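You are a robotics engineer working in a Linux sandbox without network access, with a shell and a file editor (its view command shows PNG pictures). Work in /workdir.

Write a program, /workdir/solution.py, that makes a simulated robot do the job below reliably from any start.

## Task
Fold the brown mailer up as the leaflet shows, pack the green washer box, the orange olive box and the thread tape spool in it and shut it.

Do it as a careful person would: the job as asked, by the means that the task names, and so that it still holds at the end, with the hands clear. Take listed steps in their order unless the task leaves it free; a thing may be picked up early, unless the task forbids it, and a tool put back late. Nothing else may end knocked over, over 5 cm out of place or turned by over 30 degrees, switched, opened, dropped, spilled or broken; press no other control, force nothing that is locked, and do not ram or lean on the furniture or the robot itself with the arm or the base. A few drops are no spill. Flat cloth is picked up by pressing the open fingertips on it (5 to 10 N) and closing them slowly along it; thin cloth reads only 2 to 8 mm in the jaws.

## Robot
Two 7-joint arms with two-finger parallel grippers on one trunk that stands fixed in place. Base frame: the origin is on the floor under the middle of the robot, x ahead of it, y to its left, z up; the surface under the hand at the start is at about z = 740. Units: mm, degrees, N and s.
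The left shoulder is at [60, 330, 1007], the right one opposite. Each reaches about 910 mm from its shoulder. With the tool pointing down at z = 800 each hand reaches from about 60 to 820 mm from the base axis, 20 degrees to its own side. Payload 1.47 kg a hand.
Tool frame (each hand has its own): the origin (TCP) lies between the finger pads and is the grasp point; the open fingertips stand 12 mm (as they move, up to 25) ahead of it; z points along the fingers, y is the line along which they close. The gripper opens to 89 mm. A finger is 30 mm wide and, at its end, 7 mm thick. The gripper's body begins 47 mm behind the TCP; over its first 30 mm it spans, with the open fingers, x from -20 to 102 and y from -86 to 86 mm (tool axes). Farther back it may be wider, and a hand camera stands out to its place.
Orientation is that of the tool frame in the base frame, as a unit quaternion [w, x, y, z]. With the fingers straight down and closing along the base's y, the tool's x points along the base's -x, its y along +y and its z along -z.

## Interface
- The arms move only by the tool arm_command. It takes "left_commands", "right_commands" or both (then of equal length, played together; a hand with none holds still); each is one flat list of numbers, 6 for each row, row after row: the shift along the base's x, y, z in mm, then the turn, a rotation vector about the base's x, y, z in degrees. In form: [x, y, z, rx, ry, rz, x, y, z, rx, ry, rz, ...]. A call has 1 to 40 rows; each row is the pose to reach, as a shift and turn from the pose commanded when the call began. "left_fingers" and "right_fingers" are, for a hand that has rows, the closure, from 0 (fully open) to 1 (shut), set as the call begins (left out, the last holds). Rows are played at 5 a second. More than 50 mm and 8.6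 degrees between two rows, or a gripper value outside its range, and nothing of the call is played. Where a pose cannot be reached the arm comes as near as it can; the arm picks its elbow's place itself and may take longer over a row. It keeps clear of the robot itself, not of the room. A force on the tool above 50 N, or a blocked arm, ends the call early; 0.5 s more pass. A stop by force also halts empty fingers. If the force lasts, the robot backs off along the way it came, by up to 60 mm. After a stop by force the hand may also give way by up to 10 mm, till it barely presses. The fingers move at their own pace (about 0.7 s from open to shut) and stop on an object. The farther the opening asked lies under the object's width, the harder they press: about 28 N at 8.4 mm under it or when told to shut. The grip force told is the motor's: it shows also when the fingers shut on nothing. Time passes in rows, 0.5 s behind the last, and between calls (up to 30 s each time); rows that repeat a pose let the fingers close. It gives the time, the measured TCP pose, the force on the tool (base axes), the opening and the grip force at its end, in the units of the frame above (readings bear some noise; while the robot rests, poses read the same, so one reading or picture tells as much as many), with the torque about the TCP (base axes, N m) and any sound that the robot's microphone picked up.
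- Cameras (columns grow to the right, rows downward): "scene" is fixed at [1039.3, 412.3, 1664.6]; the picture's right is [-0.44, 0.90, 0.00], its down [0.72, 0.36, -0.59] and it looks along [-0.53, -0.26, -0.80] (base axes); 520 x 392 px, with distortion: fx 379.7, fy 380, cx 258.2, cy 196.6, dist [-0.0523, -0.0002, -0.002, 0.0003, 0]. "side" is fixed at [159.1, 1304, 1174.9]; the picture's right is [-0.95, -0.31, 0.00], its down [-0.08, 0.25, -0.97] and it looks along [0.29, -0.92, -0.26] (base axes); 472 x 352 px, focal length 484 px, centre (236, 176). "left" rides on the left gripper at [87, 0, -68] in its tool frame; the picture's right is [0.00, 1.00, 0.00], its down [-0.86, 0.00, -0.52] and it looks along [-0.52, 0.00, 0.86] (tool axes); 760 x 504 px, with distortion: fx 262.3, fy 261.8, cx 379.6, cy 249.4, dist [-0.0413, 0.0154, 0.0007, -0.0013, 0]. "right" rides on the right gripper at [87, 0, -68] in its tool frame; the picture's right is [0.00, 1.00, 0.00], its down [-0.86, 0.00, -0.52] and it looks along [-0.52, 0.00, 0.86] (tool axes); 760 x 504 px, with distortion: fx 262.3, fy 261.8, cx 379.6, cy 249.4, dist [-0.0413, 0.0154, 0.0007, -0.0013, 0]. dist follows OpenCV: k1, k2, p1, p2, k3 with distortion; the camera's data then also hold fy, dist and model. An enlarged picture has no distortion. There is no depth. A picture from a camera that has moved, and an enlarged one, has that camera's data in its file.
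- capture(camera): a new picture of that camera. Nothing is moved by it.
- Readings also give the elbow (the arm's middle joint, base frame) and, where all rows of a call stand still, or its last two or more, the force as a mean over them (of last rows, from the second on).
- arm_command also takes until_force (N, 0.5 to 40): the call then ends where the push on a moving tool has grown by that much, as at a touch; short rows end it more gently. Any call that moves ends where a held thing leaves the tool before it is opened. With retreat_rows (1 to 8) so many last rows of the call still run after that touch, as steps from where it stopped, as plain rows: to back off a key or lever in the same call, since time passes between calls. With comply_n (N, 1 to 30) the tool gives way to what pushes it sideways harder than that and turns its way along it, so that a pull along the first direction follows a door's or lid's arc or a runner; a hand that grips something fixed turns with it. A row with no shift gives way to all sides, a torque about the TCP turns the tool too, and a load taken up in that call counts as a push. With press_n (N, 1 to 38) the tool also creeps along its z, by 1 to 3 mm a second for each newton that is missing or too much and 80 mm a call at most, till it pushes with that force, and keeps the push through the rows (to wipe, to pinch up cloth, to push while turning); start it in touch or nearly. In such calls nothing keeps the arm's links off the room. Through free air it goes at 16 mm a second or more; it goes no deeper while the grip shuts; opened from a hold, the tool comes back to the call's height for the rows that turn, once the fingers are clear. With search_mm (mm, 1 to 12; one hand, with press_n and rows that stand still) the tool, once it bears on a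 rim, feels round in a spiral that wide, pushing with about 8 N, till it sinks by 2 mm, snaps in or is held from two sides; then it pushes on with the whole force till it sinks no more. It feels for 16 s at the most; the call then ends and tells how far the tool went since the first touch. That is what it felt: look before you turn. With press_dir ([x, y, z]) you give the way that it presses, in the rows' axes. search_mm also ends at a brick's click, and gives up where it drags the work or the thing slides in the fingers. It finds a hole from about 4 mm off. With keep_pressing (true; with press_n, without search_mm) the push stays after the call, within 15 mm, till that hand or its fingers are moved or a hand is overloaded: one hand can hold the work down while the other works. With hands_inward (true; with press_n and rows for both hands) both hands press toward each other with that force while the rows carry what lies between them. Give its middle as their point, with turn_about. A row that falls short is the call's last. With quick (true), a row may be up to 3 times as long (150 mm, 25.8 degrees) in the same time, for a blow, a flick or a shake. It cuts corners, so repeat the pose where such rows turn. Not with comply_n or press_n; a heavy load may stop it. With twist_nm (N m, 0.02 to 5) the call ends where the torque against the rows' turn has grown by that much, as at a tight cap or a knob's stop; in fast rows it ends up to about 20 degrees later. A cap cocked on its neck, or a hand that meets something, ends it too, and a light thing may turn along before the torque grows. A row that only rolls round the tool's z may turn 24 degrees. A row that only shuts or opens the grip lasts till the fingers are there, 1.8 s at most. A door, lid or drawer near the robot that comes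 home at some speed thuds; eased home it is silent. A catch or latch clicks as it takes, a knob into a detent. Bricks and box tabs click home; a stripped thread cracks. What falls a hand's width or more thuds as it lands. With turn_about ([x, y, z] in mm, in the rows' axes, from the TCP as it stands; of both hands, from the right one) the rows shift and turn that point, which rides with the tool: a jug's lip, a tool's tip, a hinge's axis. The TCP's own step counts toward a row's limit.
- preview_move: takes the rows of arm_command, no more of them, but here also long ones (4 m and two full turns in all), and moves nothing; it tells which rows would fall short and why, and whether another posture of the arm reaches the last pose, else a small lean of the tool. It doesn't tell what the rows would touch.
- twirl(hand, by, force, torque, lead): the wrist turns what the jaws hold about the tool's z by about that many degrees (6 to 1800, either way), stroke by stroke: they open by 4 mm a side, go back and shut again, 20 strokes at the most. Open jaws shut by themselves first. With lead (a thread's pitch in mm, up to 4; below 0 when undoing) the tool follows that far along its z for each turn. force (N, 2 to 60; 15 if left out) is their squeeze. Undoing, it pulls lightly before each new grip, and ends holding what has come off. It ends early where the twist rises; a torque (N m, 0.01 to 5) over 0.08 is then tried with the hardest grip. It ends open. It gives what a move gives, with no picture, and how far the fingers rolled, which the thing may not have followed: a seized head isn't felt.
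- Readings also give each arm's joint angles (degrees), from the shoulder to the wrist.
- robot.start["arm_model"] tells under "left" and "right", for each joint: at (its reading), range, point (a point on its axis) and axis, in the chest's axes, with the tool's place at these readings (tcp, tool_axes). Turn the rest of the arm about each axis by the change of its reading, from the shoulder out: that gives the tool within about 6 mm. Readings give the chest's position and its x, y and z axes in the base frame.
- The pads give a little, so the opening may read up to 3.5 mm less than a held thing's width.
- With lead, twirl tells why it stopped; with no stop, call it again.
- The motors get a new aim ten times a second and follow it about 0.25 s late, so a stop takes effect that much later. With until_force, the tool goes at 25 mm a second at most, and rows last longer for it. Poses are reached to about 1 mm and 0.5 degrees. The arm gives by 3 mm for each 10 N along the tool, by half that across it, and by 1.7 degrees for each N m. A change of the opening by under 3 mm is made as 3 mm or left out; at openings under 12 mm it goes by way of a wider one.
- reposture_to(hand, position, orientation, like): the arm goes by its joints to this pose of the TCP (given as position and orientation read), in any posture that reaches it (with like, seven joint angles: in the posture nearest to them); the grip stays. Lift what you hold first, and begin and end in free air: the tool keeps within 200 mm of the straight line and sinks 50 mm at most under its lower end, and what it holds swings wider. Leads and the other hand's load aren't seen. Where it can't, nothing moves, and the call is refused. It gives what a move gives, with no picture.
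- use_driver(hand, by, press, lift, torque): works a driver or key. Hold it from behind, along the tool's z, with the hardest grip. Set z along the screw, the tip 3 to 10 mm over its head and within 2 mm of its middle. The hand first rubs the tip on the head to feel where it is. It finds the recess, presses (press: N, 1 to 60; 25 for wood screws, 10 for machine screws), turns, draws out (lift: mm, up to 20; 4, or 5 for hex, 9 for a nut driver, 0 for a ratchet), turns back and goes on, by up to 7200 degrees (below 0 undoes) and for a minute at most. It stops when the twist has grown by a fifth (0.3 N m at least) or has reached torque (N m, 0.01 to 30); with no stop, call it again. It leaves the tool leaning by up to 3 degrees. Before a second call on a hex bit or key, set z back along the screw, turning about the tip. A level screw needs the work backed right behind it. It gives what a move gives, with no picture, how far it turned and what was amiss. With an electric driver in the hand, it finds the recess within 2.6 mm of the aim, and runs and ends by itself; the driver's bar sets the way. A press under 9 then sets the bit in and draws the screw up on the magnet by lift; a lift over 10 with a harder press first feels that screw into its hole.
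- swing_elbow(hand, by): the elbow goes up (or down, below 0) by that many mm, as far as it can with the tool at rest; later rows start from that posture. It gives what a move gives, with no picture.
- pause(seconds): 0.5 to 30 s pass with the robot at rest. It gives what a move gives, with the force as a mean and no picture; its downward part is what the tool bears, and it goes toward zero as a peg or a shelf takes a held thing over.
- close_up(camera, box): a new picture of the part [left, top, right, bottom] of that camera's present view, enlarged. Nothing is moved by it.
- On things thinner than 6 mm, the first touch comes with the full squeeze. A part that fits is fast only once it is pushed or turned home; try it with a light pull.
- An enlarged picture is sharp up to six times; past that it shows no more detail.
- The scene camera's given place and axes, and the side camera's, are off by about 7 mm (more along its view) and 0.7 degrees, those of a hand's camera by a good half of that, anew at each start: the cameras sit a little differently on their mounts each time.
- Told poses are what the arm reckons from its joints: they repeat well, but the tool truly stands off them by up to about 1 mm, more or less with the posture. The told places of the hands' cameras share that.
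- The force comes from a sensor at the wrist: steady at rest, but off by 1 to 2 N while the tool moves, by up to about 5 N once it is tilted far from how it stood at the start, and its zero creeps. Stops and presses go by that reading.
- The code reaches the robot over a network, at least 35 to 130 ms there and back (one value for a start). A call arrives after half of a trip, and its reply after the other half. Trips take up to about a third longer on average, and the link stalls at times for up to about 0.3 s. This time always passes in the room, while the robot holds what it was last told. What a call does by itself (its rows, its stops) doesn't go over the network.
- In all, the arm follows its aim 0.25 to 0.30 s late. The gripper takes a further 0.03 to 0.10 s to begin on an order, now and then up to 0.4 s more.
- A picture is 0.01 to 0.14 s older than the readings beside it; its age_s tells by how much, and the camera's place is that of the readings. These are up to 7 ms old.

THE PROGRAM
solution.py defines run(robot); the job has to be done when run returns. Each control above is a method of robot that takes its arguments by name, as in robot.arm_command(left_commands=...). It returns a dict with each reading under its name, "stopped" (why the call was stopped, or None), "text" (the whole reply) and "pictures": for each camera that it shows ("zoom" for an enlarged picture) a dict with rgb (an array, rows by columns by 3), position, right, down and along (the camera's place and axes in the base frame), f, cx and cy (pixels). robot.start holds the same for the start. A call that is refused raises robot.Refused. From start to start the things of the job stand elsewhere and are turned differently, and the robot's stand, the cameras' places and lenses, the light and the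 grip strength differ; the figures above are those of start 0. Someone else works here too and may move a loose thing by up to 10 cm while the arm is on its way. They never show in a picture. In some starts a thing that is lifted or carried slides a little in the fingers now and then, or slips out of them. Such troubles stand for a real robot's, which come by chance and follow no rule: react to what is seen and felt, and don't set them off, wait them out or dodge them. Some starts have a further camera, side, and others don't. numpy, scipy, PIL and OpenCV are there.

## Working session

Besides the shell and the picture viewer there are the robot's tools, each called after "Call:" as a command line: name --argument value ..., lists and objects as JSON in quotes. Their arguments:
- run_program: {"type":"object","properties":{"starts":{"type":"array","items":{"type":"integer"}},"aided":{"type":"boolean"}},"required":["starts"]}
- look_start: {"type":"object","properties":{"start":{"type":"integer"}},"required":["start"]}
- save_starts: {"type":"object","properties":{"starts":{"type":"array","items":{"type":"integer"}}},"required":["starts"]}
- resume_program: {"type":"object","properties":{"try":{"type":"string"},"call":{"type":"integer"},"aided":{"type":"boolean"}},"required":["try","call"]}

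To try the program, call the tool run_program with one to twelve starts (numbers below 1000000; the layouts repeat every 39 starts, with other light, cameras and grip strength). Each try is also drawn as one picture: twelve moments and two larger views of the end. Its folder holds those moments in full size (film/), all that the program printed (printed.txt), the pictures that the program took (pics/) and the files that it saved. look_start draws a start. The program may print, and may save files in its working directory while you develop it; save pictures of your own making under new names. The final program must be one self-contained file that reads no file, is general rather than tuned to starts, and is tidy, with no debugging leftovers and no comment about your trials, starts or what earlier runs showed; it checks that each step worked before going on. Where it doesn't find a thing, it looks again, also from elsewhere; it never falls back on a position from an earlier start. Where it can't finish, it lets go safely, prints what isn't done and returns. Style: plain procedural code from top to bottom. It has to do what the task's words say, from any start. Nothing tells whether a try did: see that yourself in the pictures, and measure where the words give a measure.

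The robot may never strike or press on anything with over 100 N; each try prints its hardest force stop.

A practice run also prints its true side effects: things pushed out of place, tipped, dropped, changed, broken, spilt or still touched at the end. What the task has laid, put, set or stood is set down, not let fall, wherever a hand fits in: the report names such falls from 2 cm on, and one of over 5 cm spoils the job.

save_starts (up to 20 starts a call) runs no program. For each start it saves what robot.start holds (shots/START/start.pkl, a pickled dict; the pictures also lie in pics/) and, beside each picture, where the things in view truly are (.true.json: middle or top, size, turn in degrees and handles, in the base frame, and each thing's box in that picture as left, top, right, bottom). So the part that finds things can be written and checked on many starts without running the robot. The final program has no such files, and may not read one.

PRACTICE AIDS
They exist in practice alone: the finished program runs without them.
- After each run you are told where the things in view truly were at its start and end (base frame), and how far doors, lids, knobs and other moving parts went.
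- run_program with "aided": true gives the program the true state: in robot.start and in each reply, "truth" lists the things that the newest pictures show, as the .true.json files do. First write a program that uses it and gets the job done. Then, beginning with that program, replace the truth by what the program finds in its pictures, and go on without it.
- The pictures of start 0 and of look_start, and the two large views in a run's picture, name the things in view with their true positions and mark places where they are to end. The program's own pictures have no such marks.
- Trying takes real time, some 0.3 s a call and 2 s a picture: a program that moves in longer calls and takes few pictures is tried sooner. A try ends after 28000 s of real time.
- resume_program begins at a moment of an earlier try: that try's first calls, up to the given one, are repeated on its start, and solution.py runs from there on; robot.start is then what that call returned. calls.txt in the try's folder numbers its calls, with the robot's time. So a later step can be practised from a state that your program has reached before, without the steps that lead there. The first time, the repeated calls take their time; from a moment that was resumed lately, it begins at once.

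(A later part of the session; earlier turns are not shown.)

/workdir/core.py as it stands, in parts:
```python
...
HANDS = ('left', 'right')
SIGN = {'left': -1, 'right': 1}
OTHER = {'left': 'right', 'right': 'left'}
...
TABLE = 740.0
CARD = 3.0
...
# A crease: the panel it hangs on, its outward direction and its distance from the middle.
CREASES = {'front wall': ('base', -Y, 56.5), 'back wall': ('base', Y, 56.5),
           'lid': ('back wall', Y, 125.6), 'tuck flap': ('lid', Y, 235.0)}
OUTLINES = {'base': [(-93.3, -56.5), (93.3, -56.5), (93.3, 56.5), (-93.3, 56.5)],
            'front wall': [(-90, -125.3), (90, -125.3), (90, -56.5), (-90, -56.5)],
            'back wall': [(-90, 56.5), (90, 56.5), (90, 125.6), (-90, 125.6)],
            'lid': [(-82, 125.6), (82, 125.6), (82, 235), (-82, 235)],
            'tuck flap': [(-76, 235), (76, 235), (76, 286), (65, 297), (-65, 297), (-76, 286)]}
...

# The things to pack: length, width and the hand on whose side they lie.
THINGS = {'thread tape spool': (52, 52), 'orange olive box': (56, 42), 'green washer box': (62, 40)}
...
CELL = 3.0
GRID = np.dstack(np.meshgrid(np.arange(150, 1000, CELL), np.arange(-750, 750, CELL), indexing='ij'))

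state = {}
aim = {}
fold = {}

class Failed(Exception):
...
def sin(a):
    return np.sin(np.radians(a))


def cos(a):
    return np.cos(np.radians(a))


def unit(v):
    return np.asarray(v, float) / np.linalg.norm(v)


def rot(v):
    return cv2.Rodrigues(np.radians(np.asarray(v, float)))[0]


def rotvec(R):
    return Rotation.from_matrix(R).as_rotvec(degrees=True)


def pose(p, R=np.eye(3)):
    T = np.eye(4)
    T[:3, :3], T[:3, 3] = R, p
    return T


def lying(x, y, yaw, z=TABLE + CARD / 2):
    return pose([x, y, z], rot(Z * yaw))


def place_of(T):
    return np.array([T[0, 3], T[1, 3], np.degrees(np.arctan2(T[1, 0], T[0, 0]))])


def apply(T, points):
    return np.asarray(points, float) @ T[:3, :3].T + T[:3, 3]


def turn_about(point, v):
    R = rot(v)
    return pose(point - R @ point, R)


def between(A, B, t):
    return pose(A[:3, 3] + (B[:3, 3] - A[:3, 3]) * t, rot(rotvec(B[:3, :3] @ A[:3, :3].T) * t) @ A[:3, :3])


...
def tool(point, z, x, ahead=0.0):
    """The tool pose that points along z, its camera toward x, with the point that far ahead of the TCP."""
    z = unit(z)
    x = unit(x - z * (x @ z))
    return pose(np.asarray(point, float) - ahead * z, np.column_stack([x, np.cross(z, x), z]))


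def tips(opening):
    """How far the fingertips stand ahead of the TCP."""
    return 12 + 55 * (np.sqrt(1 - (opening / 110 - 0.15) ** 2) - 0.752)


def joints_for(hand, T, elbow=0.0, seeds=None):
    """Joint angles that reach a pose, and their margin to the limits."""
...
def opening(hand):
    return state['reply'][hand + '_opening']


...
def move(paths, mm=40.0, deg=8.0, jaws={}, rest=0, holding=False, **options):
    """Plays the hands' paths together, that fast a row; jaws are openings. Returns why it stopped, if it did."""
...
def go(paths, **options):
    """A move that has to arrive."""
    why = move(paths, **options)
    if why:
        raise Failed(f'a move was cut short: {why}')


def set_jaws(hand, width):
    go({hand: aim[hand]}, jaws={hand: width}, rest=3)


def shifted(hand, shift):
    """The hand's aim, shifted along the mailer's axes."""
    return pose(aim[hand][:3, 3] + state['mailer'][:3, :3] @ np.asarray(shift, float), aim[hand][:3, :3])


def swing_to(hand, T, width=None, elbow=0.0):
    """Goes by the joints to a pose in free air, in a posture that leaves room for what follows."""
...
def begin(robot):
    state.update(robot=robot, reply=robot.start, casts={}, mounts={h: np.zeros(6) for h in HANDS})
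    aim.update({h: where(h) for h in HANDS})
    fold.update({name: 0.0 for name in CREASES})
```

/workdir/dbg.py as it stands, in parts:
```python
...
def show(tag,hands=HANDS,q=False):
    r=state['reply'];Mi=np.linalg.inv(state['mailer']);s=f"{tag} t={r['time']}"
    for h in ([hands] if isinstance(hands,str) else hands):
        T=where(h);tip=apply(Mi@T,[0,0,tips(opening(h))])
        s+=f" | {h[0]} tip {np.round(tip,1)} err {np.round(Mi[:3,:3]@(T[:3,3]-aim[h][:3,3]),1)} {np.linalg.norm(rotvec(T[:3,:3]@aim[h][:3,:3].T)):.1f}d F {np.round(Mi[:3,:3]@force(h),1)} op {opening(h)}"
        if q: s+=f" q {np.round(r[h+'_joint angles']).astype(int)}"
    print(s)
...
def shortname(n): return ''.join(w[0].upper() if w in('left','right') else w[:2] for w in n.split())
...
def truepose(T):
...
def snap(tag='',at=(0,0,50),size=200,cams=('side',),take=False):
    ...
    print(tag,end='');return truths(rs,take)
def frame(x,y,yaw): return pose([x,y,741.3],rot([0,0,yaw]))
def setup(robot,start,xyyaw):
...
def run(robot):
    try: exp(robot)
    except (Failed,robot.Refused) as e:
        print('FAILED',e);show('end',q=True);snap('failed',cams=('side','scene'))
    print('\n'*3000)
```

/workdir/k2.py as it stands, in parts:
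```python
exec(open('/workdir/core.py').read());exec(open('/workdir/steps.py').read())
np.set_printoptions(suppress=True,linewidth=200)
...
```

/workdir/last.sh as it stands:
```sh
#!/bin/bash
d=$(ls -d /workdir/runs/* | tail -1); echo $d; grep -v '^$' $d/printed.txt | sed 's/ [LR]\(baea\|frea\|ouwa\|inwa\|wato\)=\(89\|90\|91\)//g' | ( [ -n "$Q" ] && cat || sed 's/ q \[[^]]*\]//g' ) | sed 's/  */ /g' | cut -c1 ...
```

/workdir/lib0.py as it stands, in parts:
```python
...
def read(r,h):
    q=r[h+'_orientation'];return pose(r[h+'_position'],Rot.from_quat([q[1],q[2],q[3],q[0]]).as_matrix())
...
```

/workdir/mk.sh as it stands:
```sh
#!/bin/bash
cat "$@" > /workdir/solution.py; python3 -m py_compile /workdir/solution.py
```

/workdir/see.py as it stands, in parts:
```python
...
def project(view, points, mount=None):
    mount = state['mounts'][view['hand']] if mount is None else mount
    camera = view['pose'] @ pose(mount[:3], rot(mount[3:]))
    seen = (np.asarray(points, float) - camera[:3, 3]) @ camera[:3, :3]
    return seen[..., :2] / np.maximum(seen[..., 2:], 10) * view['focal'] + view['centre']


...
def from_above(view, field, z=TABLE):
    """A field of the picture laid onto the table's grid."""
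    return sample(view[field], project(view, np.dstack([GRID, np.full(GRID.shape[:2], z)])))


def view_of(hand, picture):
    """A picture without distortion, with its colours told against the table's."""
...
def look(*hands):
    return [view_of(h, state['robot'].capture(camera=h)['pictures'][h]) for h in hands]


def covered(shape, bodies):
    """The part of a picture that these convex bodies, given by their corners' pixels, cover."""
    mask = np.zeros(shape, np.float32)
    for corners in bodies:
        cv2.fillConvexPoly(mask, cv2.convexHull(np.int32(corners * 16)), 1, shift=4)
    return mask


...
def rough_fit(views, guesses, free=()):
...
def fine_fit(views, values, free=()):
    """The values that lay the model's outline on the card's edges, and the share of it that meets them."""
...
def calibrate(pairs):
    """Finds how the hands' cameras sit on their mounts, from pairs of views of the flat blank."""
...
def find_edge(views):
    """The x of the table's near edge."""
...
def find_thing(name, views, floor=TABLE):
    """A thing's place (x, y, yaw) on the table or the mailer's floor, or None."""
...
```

View /workdir/v/a.png

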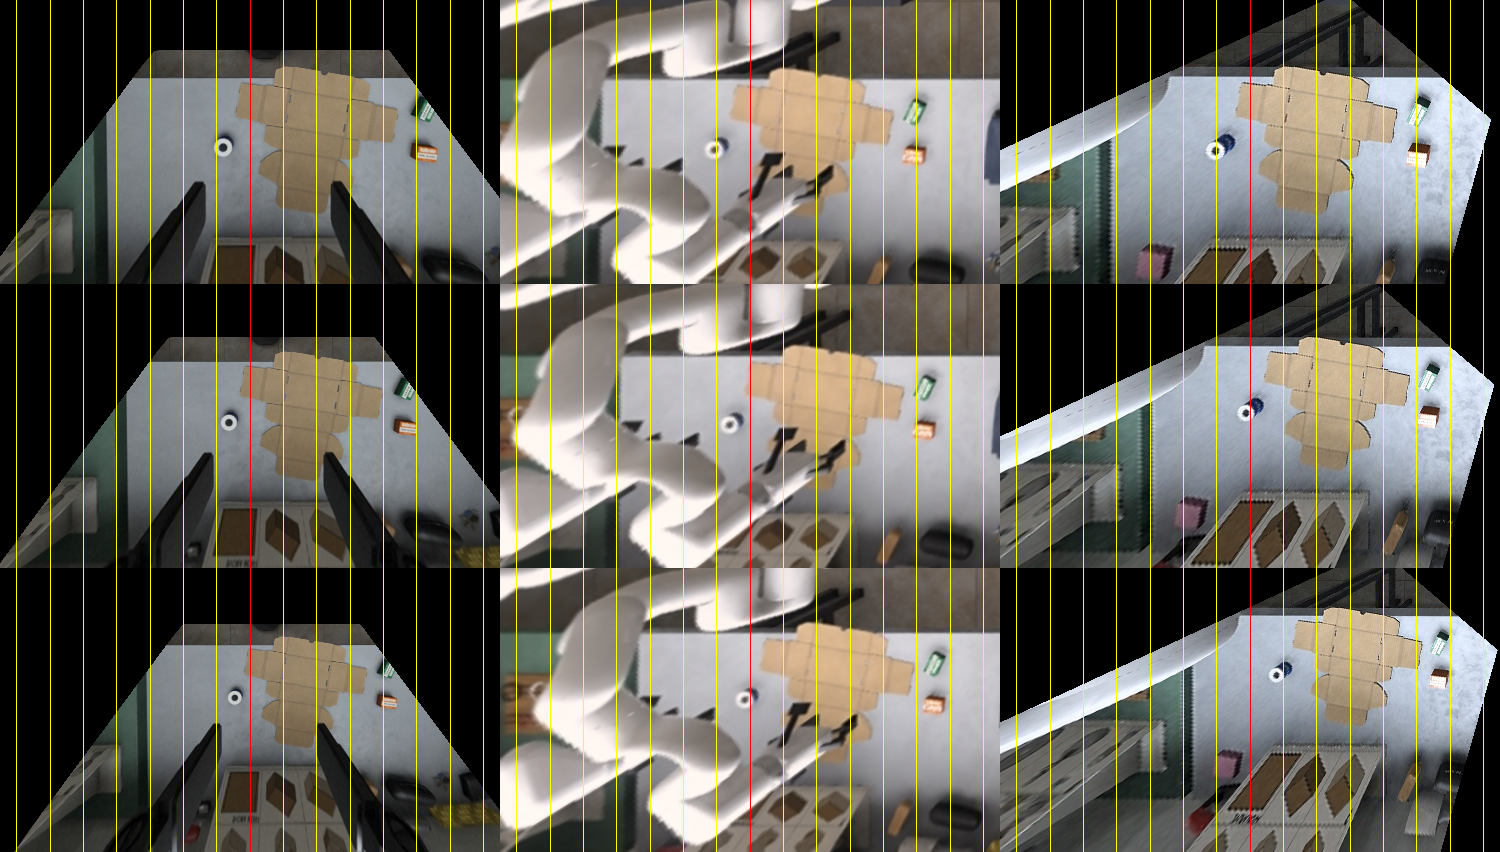

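```bash
cd /workdir; cat > lay.py <<'E'


# ---------------------------------------------------------------- looking over the table

def overview_pose(hand):
    """The pose in which the hand's camera looks straight down from high up."""
    return tool([525, -SIGN[hand] * 180, 1030], [sin(31), 0, -cos(31)], X)


def overview():
    go({h: overview_pose(h) for h in HANDS}, mm=48, jaws={h: 80 for h in HANDS}, rest=1)
    return look(*HANDS)


def survey():
    pairs = [[view_of(h, state['reply']['pictures'][h]) for h in HANDS]]
    for hand in sorted(HANDS, key=lambda h: -np.linalg.norm(overview_pose(h)[:2, 3] - aim[OTHER[h]][:2, 3])):
        swing_to(hand, overview_pose(hand))
        state['robot'].pause(seconds=0.5)
        pairs.append(look(*HANDS))
    views = pairs[-1]
    place, match = fine_fit(views, calibrate(pairs))
    if match < 0.6:
        raise Failed('the flat mailer was not found')
    state.update(mailer=lying(*place), edge=find_edge(views))
    state['bare'] = np.nan_to_num(np.fmax.reduce([from_above(v, 'bare') for pair in pairs for v in pair])) > 0.5
    for name in THINGS:
        things[name] = find_thing(name, views)
    check('survey', match)


def find_mailer(views, free=()):
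    """Updates the mailer's place and the free creases' angles from these views; returns whether it was found."""
    known = np.r_[place_of(state['mailer']), [fold[name] for name in free]]
    values, match = fine_fit(views, rough_fit(views, [known], free), free)
    if match < 0.75:
        guesses = [known + np.r_[dx, dy, turn, np.zeros(len(free))]
                   for dx in (-70, 0, 70) for dy in (-70, 0, 70) for turn in (-30, 0, 30)]
        values, match = max((values, match), fine_fit(views, rough_fit(views, guesses, free), free), key=lambda t: t[1])
    if match > 0.55:
        state['mailer'] = lying(*values[:3])
        fold.update(zip(free, values[3:]))
    check('mailer', match, free)
    return match > 0.55


# ---------------------------------------------------------------- handling the things

def grasp_pose(name, hand, upright):
    """The best pose to take a thing in, or None; upright, it is across its width and fit for packing."""
    x, y, yaw = things[name]
    length, width = THINGS[name]
    outward = unit([x - 60, y + 330 * SIGN[hand], 0])
    if length == width:
        yaw = np.degrees(np.arctan2(outward[1], outward[0]))
    options = []
    for turn in (0, 180) if upright and length != width else (0, 90, 180, 270):
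        camera = rot(Z * (yaw + turn))[:, 0]
        for lean in (0,) if upright else (0, 15, 30):
            along = np.sign(camera @ outward) * sin(lean) * camera - cos(lean) * Z
            T = tool([x, y, TABLE + 4.5 + 12 * sin(lean)], along, camera, tips(width))
            joints, margin = joints_for(hand, pose(25 * outward) @ T)
            roll = -SIGN[hand] * np.degrees(np.arctan2(np.cross(camera, outward)[2], camera @ outward))
            if margin > 10 and abs(roll) < 150:
                options.append((6 * lean + abs(roll - 70 * upright) + 50 * (turn % 180 > 0 and length != width), T))
    return min(options, key=lambda option: option[0])[1] if options else None


def hand_for(name):
    return 'left' if things[name][1] > state['mailer'][1, 3] * 0.3 else 'right'


def look_for(name):
    """Makes sure that a thing's place is known, looking from several places if need be."""
    for shift in ([0, 0], [70, 130], [-100, 170], [100, -40]):
        if things[name] is None:
            for h in HANDS:
                swing_to(h, pose([shift[0], -SIGN[h] * shift[1], 0]) @ overview_pose(h), 80)
            things[name] = find_thing(name, look(*HANDS))
    if things[name] is None:
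        raise Failed(f'the {name} was not found')


def pick_up(name, upright):
    """Takes a thing off the table; returns the hand that holds it, or None."""
    look_for(name)
    hand = hand_for(name)
    for attempt in range(3):
        grasp = grasp_pose(name, hand, upright)
        if grasp is None:
            return None
        hover = pose(110 * Z) @ grasp
        if attempt and np.linalg.norm(hover[:3, 3] - aim[hand][:3, 3]) < 25 and np.linalg.norm(rotvec(hover[:3, :3] @ aim[hand][:3, :3].T)) < 25:
            break
        travel(hand, hover)
        things[name] = find_thing(name, look(hand))
        check(name)
        if things[name] is None:
            return None
    else:
        return None
    across = np.abs(rot(Z * things[name][2])[:, :2].T @ grasp[:3, 1]) @ THINGS[name] if len(set(THINGS[name])) > 1 else THINGS[name][0]
    go({hand: pose(22 * Z) @ grasp}, jaws={hand: across + 24})
    if not move({hand: grasp}, mm=5, until_force=8):
        set_jaws(hand, 0)
    show('grasped', hand, True)
    if abs(opening(hand) - across + 1) < 5 and not move({hand: shifted(hand, 35 * Z)}, mm=15, holding=True):
        return hand
    set_jaws(hand, across + 24)
    go({hand: hover})
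    return None


def travel(hand, T):
    """Goes to a pose above the table by way of a height that clears the mailer."""
    safe = TABLE + (130 if fold['front wall'] < 10 else 270)
    if aim[hand][2, 3] < safe - 30:
        go({hand: pose((safe - aim[hand][2, 3]) * Z) @ aim[hand]}, mm=48)
    swing_to(hand, pose(max(0, safe - T[2, 3]) * Z) @ T)
    go({hand: T}, mm=48, jaws={hand: 80}, rest=1)


def set_down(hand, T, play):
    """Lowers what the hand holds till it stands, and opens the jaws by that play; returns whether it was still held."""
    held = not move({hand: pose(12 * Z) @ T}, mm=30, holding=True) and opening(hand) > 30
    if held:
        move({hand: pose(-3 * Z) @ T}, mm=3, until_force=3, holding=True)
        show('set down', hand)
        set_jaws(hand, opening(hand) + play)
    return held


def stroke_to(target, share=1.0):
    """The blank's pose that share of the way to the target, as it turns about a point near its middle."""
    start = state['mailer'] @ pose(PIVOT)
    end = target @ pose(PIVOT)
    return pose(between(start, end, min(1, 2 * share))[:3, 3], between(start, end, share)[:3, :3]) @ pose(-PIVOT)


def room_around(target, but):
    """How far each place of the table is from where the blank and the hands will pass, and from the other things."""
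    bodies = [apply(stroke_to(target, t), np.c_[outline, np.zeros(len(outline))])
              for t in np.linspace(0, 1, 40) for outline in OUTLINES.values()]
    bodies += [apply(target, [(s * x, y, 0) for x, y in zone for s in (-1, 1)])
               for zone in ([(330, -70), (330, 0)], [(235, -60), (235, 180), (150, 250)])]
    bodies += [place + np.array([[45, 45, 0], [45, -45, 0], [-45, 45, 0], [-45, -45, 0]])
               for name, place in things.items() if but and name != but and place is not None]
    taken = covered(GRID.shape[:2], [(body[:, :2] - GRID[0, 0])[:, ::-1] / CELL for body in bodies])
    return cv2.distanceTransform(np.uint8(taken == 0), cv2.DIST_L2, 5) * CELL


def is_in_the_way(name, target):
    row, column = np.int32((things[name][:2] - GRID[0, 0]) / CELL)
    return room_around(target, None)[row, column] < 45 or grasp_pose(name, hand_for(name), True) is None


def put_aside(name, target):
    """Moves a thing to a bare place of the table that is out of the way and within easy reach."""
    hand = pick_up(name, upright=False)
    if hand:
        bare = cv2.morphologyEx(np.uint8(state['bare']), cv2.MORPH_CLOSE, np.ones((2, 2)))
        room = np.minimum(room_around(target, name) - 12, cv2.distanceTransform(bare, cv2.DIST_L2, 5) * CELL)
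        room[(np.abs(np.linalg.norm(GRID - [60, -330 * SIGN[hand]], axis=2) - 500) > 150) | (GRID[..., 1] * SIGN[hand] > 0)] = 0
        room[np.abs(GRID[..., 0] - state['edge'] - 230) > 170] = 0
        spot = GRID.reshape(-1, 2)[(20 * np.minimum(room, 52) - np.linalg.norm(GRID - things[name][:2], axis=2)).argmax()]
        above = pose([*(spot - things[name][:2]), 0]) @ aim[hand]
        if not move({hand: above}, mm=30, holding=True) and set_down(hand, pose(-35 * Z) @ above, 20):
            things[name][:2] = spot
        go({hand: shifted(hand, 100 * Z)}, mm=48, rest=1)
        things[name] = find_thing(name, look(hand))
        check(name)


def clear_the_way(target):
    for name in sorted(THINGS, key=lambda n: 0 if things[n] is None else -abs(things[n][1])):
        for attempt in range(5):
            look_for(name)
            if not is_in_the_way(name, target):
                break
            put_aside(name, target)
        else:
            raise Failed(f'the {name} could not be put aside')
    for hand in HANDS:
        if np.linalg.norm(aim[hand] - overview_pose(hand)) > 1:
            travel(hand, overview_pose(hand))


# ---------------------------------------------------------------- laying the blank at the table's edge

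def slide_blank(target):
    """Drags the blank toward the target under two fingertips, turning it by a right angle at most."""
    error = (place_of(target)[2] - place_of(state['mailer'])[2] + 180) % 360 - 180
    turn = np.clip(error, -90, 90)
    start, end = apply(state['mailer'], PIVOT), apply(target, PIVOT)

    def fingertip(hand, share, height=0.0):
        turned = rot(Z * turn * (share - 0.5))
        middle = start + (end - start) * min(1, share * (1 + abs(turn) / 90))
        return tool(middle + turned @ [0, -SIGN[hand] * 95, CARD / 2 + height], -Z, turned[:, 0], tips(0))

    go({h: [fingertip(h, 0, 120), fingertip(h, 0, 30)] for h in HANDS}, mm=48, jaws={h: 0 for h in HANDS})
    go({h: fingertip(h, 0, 2) for h in HANDS}, mm=15)
    go({h: aim[h] for h in HANDS}, rest=7, press_n=state.get('press', 15))
    show('pressed')
    move({h: [fingertip(h, t) @ np.linalg.inv(fingertip(h, 0)) @ aim[h] for t in np.linspace(0, 1, 11)[1:]] for h in HANDS},
         mm=15, deg=5, press_n=state.get('press', 15), rest=1)
    show('slid')
    go({h: shifted(h, 60 * Z) for h in HANDS})
    state['mailer'] = pose(end - start) @ turn_about(start, Z * turn) @ state['mailer']
    check('meant')


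def lay_blank(target):
    for attempt in range(10):
        if not find_mailer(overview()):
            raise Failed('the flat mailer was not found')
        x, y, yaw = place_of(np.linalg.inv(target) @ state['mailer'])
        if abs(x) < 30 and abs(y) < 5 and abs(yaw) < 4:
            return
        slide_blank(target)
    raise Failed("the mailer could not be laid at the table's edge")
E
python3 - <<'E'
s=open('/workdir/core.py').read()
s=s.replace("state = {}\n","state = {}\nthings = {}\n").replace("# The things to pack: length, width and the hand on whose side they lie.","PIVOT = np.array([0, 55.0, 0])\n\n# The things to pack, by length and width.")
open('/workdir/core.py','w').write(s)
s=open('/workdir/see.py').read()
s=s.replace("""    return [view_of(h, state['robot'].capture(camera=h)['pictures'][h]) for h in hands]""","""    return [view_of(h, seen(state['robot'].capture(camera=h))['pictures'][h]) for h in hands]""")
s=s.replace("    seen = (np.asarray","    local = (np.asarray").replace("seen[..., :2] / np.maximum(seen[..., 2:], 10)","local[..., :2] / np.maximum(local[..., 2:], 10)")
open('/workdir/see.py','w').write(s)
s=open('/workdir/dbg.py').read()
s=s.replace("def frame(","""LAST={}
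def seen(r):
    for t in r.get('truth',[]): LAST[t['name']]=t
    state.setdefault('shots',[]).append((r['time'],r['pictures'],r.get('truth'),dict(fold),place_of(state['mailer']) if 'mailer' in state else None,{h:np.array(m) for h,m in state['mounts'].items()},dict(state['casts'])))
    return r
def w180(a,p=360): return (a+p/2)%p-p/2
def check(tag,match=None,free=()):
    out=f"@ {tag} t={state['reply']['time']}"
    if match is not None: out+=f' match {match:.2f}'
    if tag in('survey','mailer','meant'):
        p=place_of(state['mailer']);out+=f' {np.round(p,1)}'
        if tag!='meant' and 'brown mailer' in LAST:
            e=p-place_of(truepose(LAST));e[2]=w180(e[2]);out+=f' ERR {np.round(e,1)}'
        out+=''.join(f" {shortname(n)}={fold[n]:.0f}"+(f"/{LAST['brown mailer '+n]['now']:.0f}" if 'brown mailer '+n in LAST else '') for n in free)
    if tag=='survey': out+=f" edge {state['edge']} mounts {[np.round(m,1).tolist() for m in state['mounts'].values()]}"
    for n in THINGS:
        if tag in(n,'survey'):
            p=things[n];out+=f" | {n[0]} {None if p is None else np.round(p).astype(int)}"
            if p is not None and n in LAST: out+=f" ERR {np.round(p[:2]-LAST[n]['centre'][:2],1)} {w180(p[2]-LAST[n]['yaw'],180)*(n[0]!='t'):.0f}"
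    print(out)
def frame(""").replace("    print('\\n'*3000)","    pickle.dump(state.get('shots'),open('shots.pkl','wb'))\n    print('\\n'*3000)")
s=s.replace("    try: exp(robot)\n","    import traceback\n    try: exp(robot)\n").replace("print('FAILED',e);show('end',q=True);snap('failed',cams=('side','scene'))","print('FAILED',e);show('end',q=True);snap('failed',cams=('side','scene'))\n    except Exception: print(traceback.format_exc())")
open('/workdir/dbg.py','w').write(s)
E
cat > e8.py <<'E'
def exp(robot):
    begin(robot);state['cams']=robot.start['pictures']
    survey()
    target=lying(state['edge']+85.5,np.clip(apply(state['mailer'],PIVOT)[1],-30,30),-90)
    clear_the_way(target)
    lay_blank(target)
E
./mk.sh core.py see.py lay.py dbg.py e8.py
```

```text
(no output)
```

Call:
run_program --starts '[7,28,14]' --aided true

```text
start 7: the program ran to its end; ended at 6 s after 3 calls; force stops 0; side effects: none; picture: runs/032_start7/film.png
truly, at the start (base frame, mm): brown mailer middle [558.0, 92.0, 741.0], turned -106.0 degrees; green washer box middle [809.0, 293.0, 748.0], turned 95.0 degrees; brown mailer inside top [562.0, 91.0, 743.0], turned -106.0 degrees; orange olive box middle [702.0, 380.0, 748.0], turned -108.0 degrees; thread tape spool middle [635.0, -369.0, 748.0], turned 66.0 degrees; brown mailer right front ear middle [440.0, 6.0, 741.0], turned to -0.0 degrees (shut 90.0, open 0.0); brown mailer right inner wall middle [502.0, -104.0, 741.0], turned to 0.0 degrees (shut 90.0, open 0.0); brown mailer right wall top middle [512.0, -68.0, 741.0], turned to 0.0 degrees (shut 90.0, open 0.0); brown mailer right outer wall middle [523.0, -31.0, 741.0], turned to -0.0 degrees (shut 90.0, open 0.0); brown mailer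 left front ear middle [503.0, 227.0, 741.0], turned to -0.0 degrees (shut 90.0, open 0.0); brown mailer front wall middle [470.0, 117.0, 741.0], turned to 0.0 degrees (shut 90.0, open 0.0); brown mailer right back ear middle [612.0, -43.0, 741.0], turned to 0.0 degrees (shut 90.0, open 0.0); brown mailer left outer wall middle [593.0, 215.0, 741.0], turned to -0.0 degrees (shut 90.0, open 0.0); brown mailer left wall top middle [603.0, 251.0, 741.0], turned to 0.0 degrees (shut 90.0, open 0.0); brown mailer left inner wall middle [613.0, 287.0, 741.0], turned to 0.0 degrees (shut 90.0, open 0.0); brown mailer back wall middle [645.0, 67.0, 741.0], turned to -0.0 degrees (shut 90.0, open 0.0)
truly, at the end (base frame, mm): brown mailer middle [558.0, 92.0, 741.0], turned -106.0 degrees; green washer box middle [809.0, 293.0, 748.0], turned 95.0 degrees; brown mailer inside top [562.0, 91.0, 743.0], turned -106.0 degrees; orange olive box middle [702.0, 380.0, 748.0], turned -108.0 degrees; thread tape spool middle [635.0, -369.0, 748.0], turned 66.0 degrees; brown mailer right inner wall middle [502.0, -104.0, 741.0], turned to 0.0 degrees (shut 90.0, open 0.0); brown mailer right wall top middle [512.0, -68.0, 741.0], turned to 0.0 degrees (shut 90.0, open 0.0); brown mailer right outer wall middle [523.0, -31.0, 741.0], turned to -0.0 degrees (shut 90.0, open 0.0); brown mailer right back ear middle [612.0, -43.0, 741.0], turned to 0.0 degrees (shut 90.0, open 0.0); brown mailer right front ear middle [440.0, 6.0, 741.0], turned to -0.0 degrees (shut 90.0, open 0.0); brown mailer right lid wing middle [702.0, -61.0, 741.0], turned to 0.0 degrees (shut 90.0, open 0.0); brown mailer left front ear middle [503.0, 227.0, 741.0], turned to -0.0 degrees (shut 90.0, open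 0.0); brown mailer front wall middle [470.0, 117.0, 741.0], turned to 0.0 degrees (shut 90.0, open 0.0); brown mailer back wall middle [645.0, 67.0, 741.0], turned to -0.0 degrees (shut 90.0, open 0.0); brown mailer left outer wall middle [593.0, 215.0, 741.0], turned to -0.0 degrees (shut 90.0, open 0.0); brown mailer left wall top middle [603.0, 251.0, 741.0], turned to 0.0 degrees (shut 90.0, open 0.0)
truly, parts that move: brown mailer right front ear turns from 90 (shut) to 0 (open) degrees: -0 at the start, -0 to -0 on the way, -0 at the end; brown mailer right inner wall turns from 90 (shut) to 0 (open) degrees: 0 at the start, 0 to 0 on the way, 0 at the end; brown mailer right wall top turns from 90 (shut) to 0 (open) degrees: 0 at the start, 0 to 0 on the way, 0 at the end; brown mailer right outer wall turns from 90 (shut) to 0 (open) degrees: -0 at the start, -0 to -0 on the way, -0 at the end; brown mailer left front ear turns from 90 (shut) to 0 (open) degrees: -0 at the start, -0 to -0 on the way, -0 at the end; brown mailer front wall turns from 90 (shut) to 0 (open) degrees: 0 at the start, 0 to 0 on the way, 0 at the end; brown mailer right back ear turns from 90 (shut) to 0 (open) degrees: 0 at the start, 0 to 0 on the way, 0 at the end; brown mailer left outer wall turns from 90 (shut) to 0 (open) degrees: -0 at the start, -0 to -0 on the way, -0 at the end

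start 28: the program ran to its end; ended at 6 s after 3 calls; force stops 0; side effects: none; picture: runs/032_start28/film.png
truly, at the start (base frame, mm): brown mailer middle [545.0, 220.0, 741.0], turned 129.0 degrees; green washer box middle [326.0, 439.0, 748.0], turned -103.0 degrees; brown mailer inside top [542.0, 218.0, 743.0], turned 129.0 degrees; orange olive box middle [500.0, 411.0, 748.0], turned -65.0 degrees; thread tape spool middle [585.0, -235.0, 748.0], turned 35.0 degrees; brown mailer right inner wall middle [418.0, 378.0, 741.0], turned to 0.0 degrees (shut 90.0, open 0.0); brown mailer right wall top middle [441.0, 349.0, 741.0], turned to 0.0 degrees (shut 90.0, open 0.0); brown mailer right outer wall middle [465.0, 320.0, 741.0], turned to -0.0 degrees (shut 90.0, open 0.0); brown mailer right back ear middle [403.0, 253.0, 741.0], turned to 0.0 degrees (shut 90.0, open 0.0); brown mailer right front ear middle [543.0, 366.0, 741.0], turned to -0.0 degrees (shut 90.0, open 0.0); brown mailer tuck flap middle [338.0, 53.0, 741.0], turned to -0.0 degrees (shut 90.0, open 0.0); brown mailer lid middle [405.0, 107.0, 741.0], turned to -0.0 degrees (shut 90.0, open 0.0); brown mailer left lid wing middle [473.0, 23.0, 741.0], turned to 0.0 degrees (shut 90.0, open 0.0); brown mailer right lid wing middle [337.0, 190.0, 741.0], turned to 0.0 degrees (shut 90.0, open 0.0); brown mailer back wall middle [474.0, 163.0, 741.0], turned to -0.0 degrees (shut 90.0, open 0.0); brown mailer left back ear middle [548.0, 74.0, 741.0], turned to 0.0 degrees (shut 90.0, open 0.0)
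truly, at the end (base frame, mm): brown mailer middle [545.0, 220.0, 741.0], turned 129.0 degrees; green washer box middle [326.0, 439.0, 748.0], turned -103.0 degrees; brown mailer inside top [542.0, 218.0, 743.0], turned 129.0 degrees; orange olive box middle [500.0, 411.0, 748.0], turned -65.0 degrees; thread tape spool middle [585.0, -235.0, 748.0], turned 35.0 degrees; brown mailer right inner wall middle [418.0, 378.0, 741.0], turned to 0.0 degrees (shut 90.0, open 0.0); brown mailer right wall top middle [441.0, 349.0, 741.0], turned to 0.0 degrees (shut 90.0, open 0.0); brown mailer right outer wall middle [465.0, 320.0, 741.0], turned to -0.0 degrees (shut 90.0, open 0.0); brown mailer right back ear middle [403.0, 253.0, 741.0], turned to 0.0 degrees (shut 90.0, open 0.0); brown mailer right front ear middle [543.0, 366.0, 741.0], turned to -0.0 degrees (shut 90.0, open 0.0); brown mailer right lid wing middle [337.0, 190.0, 741.0], turned to 0.0 degrees (shut 90.0, open 0.0); brown mailer left lid wing middle [473.0, 23.0, 741.0], turned to 0.0 degrees (shut 90.0, open 0.0); brown mailer left back ear middle [548.0, 74.0, 741.0], turned to 0.0 degrees (shut 90.0, open 0.0); brown mailer back wall middle [474.0, 163.0, 741.0], turned to -0.0 degrees (shut 90.0, open 0.0); brown mailer front wall middle [616.0, 277.0, 741.0], turned to 0.0 degrees (shut 90.0, open 0.0); brown mailer left inner wall middle [673.0, 62.0, 741.0], turned to 0.0 degrees (shut 90.0, open 0.0)
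truly, parts that move: brown mailer right inner wall turns from 90 (shut) to 0 (open) degrees: 0 at the start, 0 to 0 on the way, 0 at the end; brown mailer right wall top turns from 90 (shut) to 0 (open) degrees: 0 at the start, 0 to 0 on the way, 0 at the end; brown mailer right outer wall turns from 90 (shut) to 0 (open) degrees: -0 at the start, -0 to -0 on the way, -0 at the end; brown mailer right back ear turns from 90 (shut) to 0 (open) degrees: 0 at the start, 0 to 0 on the way, 0 at the end; brown mailer right front ear turns from 90 (shut) to 0 (open) degrees: -0 at the start, -0 to -0 on the way, -0 at the end; brown mailer tuck flap turns from 90 (shut) to 0 (open) degrees: -0 at the start, -0 to -0 on the way, -0 at the end; brown mailer lid turns from 90 (shut) to 0 (open) degrees: -0 at the start, -0 to -0 on the way, -0 at the end; brown mailer left lid wing turns from 90 (shut) to 0 (open) degrees: 0 at the start, 0 to 0 on the way, 0 at the end

start 14: the program ran to its end; ended at 6 s after 3 calls; force stops 0; side effects: none; picture: runs/032_start14/film.png
truly, at the start (base frame, mm): brown mailer middle [555.0, -43.0, 741.0], turned -109.0 degrees; green washer box middle [510.0, 220.0, 748.0], turned 59.0 degrees; brown mailer inside top [559.0, -44.0, 743.0], turned -109.0 degrees; orange olive box middle [762.0, 121.0, 748.0], turned 136.0 degrees; thread tape spool middle [663.0, -297.0, 748.0], turned -171.0 degrees; brown mailer right inner wall middle [489.0, -235.0, 741.0], turned to 0.0 degrees (shut 90.0, open 0.0); brown mailer right front ear middle [433.0, -123.0, 741.0], turned to -0.0 degrees (shut 90.0, open 0.0); brown mailer right wall top middle [501.0, -200.0, 741.0], turned to 0.0 degrees (shut 90.0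, open 0.0); brown mailer right outer wall middle [514.0, -164.0, 741.0], turned to -0.0 degrees (shut 90.0, open 0.0); brown mailer left front ear middle [507.0, 95.0, 741.0], turned to -0.0 degrees (shut 90.0, open 0.0); brown mailer right back ear middle [603.0, -181.0, 741.0], turned to 0.0 degrees (shut 90.0, open 0.0); brown mailer left wall top middle [609.0, 114.0, 741.0], turned to 0.0 degrees (shut 90.0, open 0.0); brown mailer left inner wall middle [621.0, 149.0, 741.0], turned to 0.0 degrees (shut 90.0, open 0.0); brown mailer left outer wall middle [596.0, 78.0, 741.0], turned to -0.0 degrees (shut 90.0, open 0.0); brown mailer front wall middle [469.0, -14.0, 741.0], turned to 0.0 degrees (shut 90.0, open 0.0); brown mailer back wall middle [641.0, -73.0, 741.0], turned to -0.0 degrees (shut 90.0, open 0.0)
truly, at the end (base frame, mm): brown mailer middle [555.0, -43.0, 741.0], turned -109.0 degrees; green washer box middle [510.0, 220.0, 748.0], turned 59.0 degrees; brown mailer inside top [559.0, -44.0, 743.0], turned -109.0 degrees; orange olive box middle [762.0, 121.0, 748.0], turned 136.0 degrees; thread tape spool middle [663.0, -297.0, 748.0], turned -171.0 degrees; brown mailer left front ear middle [507.0, 95.0, 741.0], turned to -0.0 degrees (shut 90.0, open 0.0); brown mailer left inner wall middle [621.0, 149.0, 741.0], turned to 0.0 degrees (shut 90.0, open 0.0); brown mailer left wall top middle [609.0, 114.0, 741.0], turned to 0.0 degrees (shut 90.0, open 0.0); brown mailer right inner wall middle [489.0, -235.0, 741.0], turned to 0.0 degrees (shut 90.0, open 0.0); brown mailer right front ear middle [433.0, -123.0, 741.0], turned to -0.0 degrees (shut 90.0, open 0.0); brown mailer left outer wall middle [596.0, 78.0, 741.0], turned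 to -0.0 degrees (shut 90.0, open 0.0); brown mailer right wall top middle [501.0, -200.0, 741.0], turned to 0.0 degrees (shut 90.0, open 0.0); brown mailer right outer wall middle [514.0, -164.0, 741.0], turned to -0.0 degrees (shut 90.0, open 0.0); brown mailer front wall middle [469.0, -14.0, 741.0], turned to 0.0 degrees (shut 90.0, open 0.0); brown mailer left back ear middle [677.0, 37.0, 741.0], turned to 0.0 degrees (shut 90.0, open 0.0); brown mailer right back ear middle [603.0, -181.0, 741.0], turned to 0.0 degrees (shut 90.0, open 0.0)
truly, parts that move: brown mailer right inner wall turns from 90 (shut) to 0 (open) degrees: 0 at the start, 0 to 0 on the way, 0 at the end; brown mailer right front ear turns from 90 (shut) to 0 (open) degrees: -0 at the start, -0 to -0 on the way, -0 at the end; brown mailer right wall top turns from 90 (shut) to 0 (open) degrees: 0 at the start, 0 to 0 on the way, 0 at the end; brown mailer right outer wall turns from 90 (shut) to 0 (open) degrees: -0 at the start, -0 to -0 on the way, -0 at the end; brown mailer left front ear turns from 90 (shut) to 0 (open) degrees: -0 at the start, -0 to -0 on the way, -0 at the end; brown mailer right back ear turns from 90 (shut) to 0 (open) degrees: 0 at the start, 0 to 0 on the way, 0 at the end; brown mailer left wall top turns from 90 (shut) to 0 (open) degrees: 0 at the start, 0 to 0 on the way, 0 at the end; brown mailer left inner wall turns from 90 (shut) to 0 (open) degrees: 0 at the start, 0 to 0 on the way, 0 at the end
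```

```bash
cd /workdir; ./last.sh; ls -la --time-style=full-iso runs/032*/printed.txt
```

```text
/workdir/runs/032_start7
Traceback (most recent call last):
 File "solution.py", line 767, in run
 try: exp(robot)
 ~~~^^^^^^^
 File "solution.py", line 775, in exp
 survey()
 ~~~~~~^^
 File "solution.py", line 484, in survey
 pairs.append(look(*HANDS))
 ~~~~^^^^^^^^
 File "solution.py", line 293, in look
 return [view_of(h, seen(state['robot'].capture(camera=h))['pictures'][h]) for h in hands]
 ~~~~^^^^^^^^^^^^^^^^^^^^^^^^^^^^^^^^^^
 File "solution.py", line 745, in seen
 state.setdefault('shots',[]).append((r['time'],r['pictures'],r.get('truth'),dict(fold),place_of(state['mailer']) if 'mailer' in state else None,{h:np.array(m) for h,m in state['mounts'].items()},dict(state['casts'])))
 ~^^^^^^^^
KeyError: 'time'
-rw-r--r-- 1 agent agent 3810 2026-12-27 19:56:05.785601353 +0000 runs/032_start14/printed.txt
-rw-r--r-- 1 agent agent 3810 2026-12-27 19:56:05.577225554 +0000 runs/032_start28/printed.txt
-rw-r--r-- 1 agent agent 3810 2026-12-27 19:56:05.672511661 +0000 runs/032_start7/printed.txt
```

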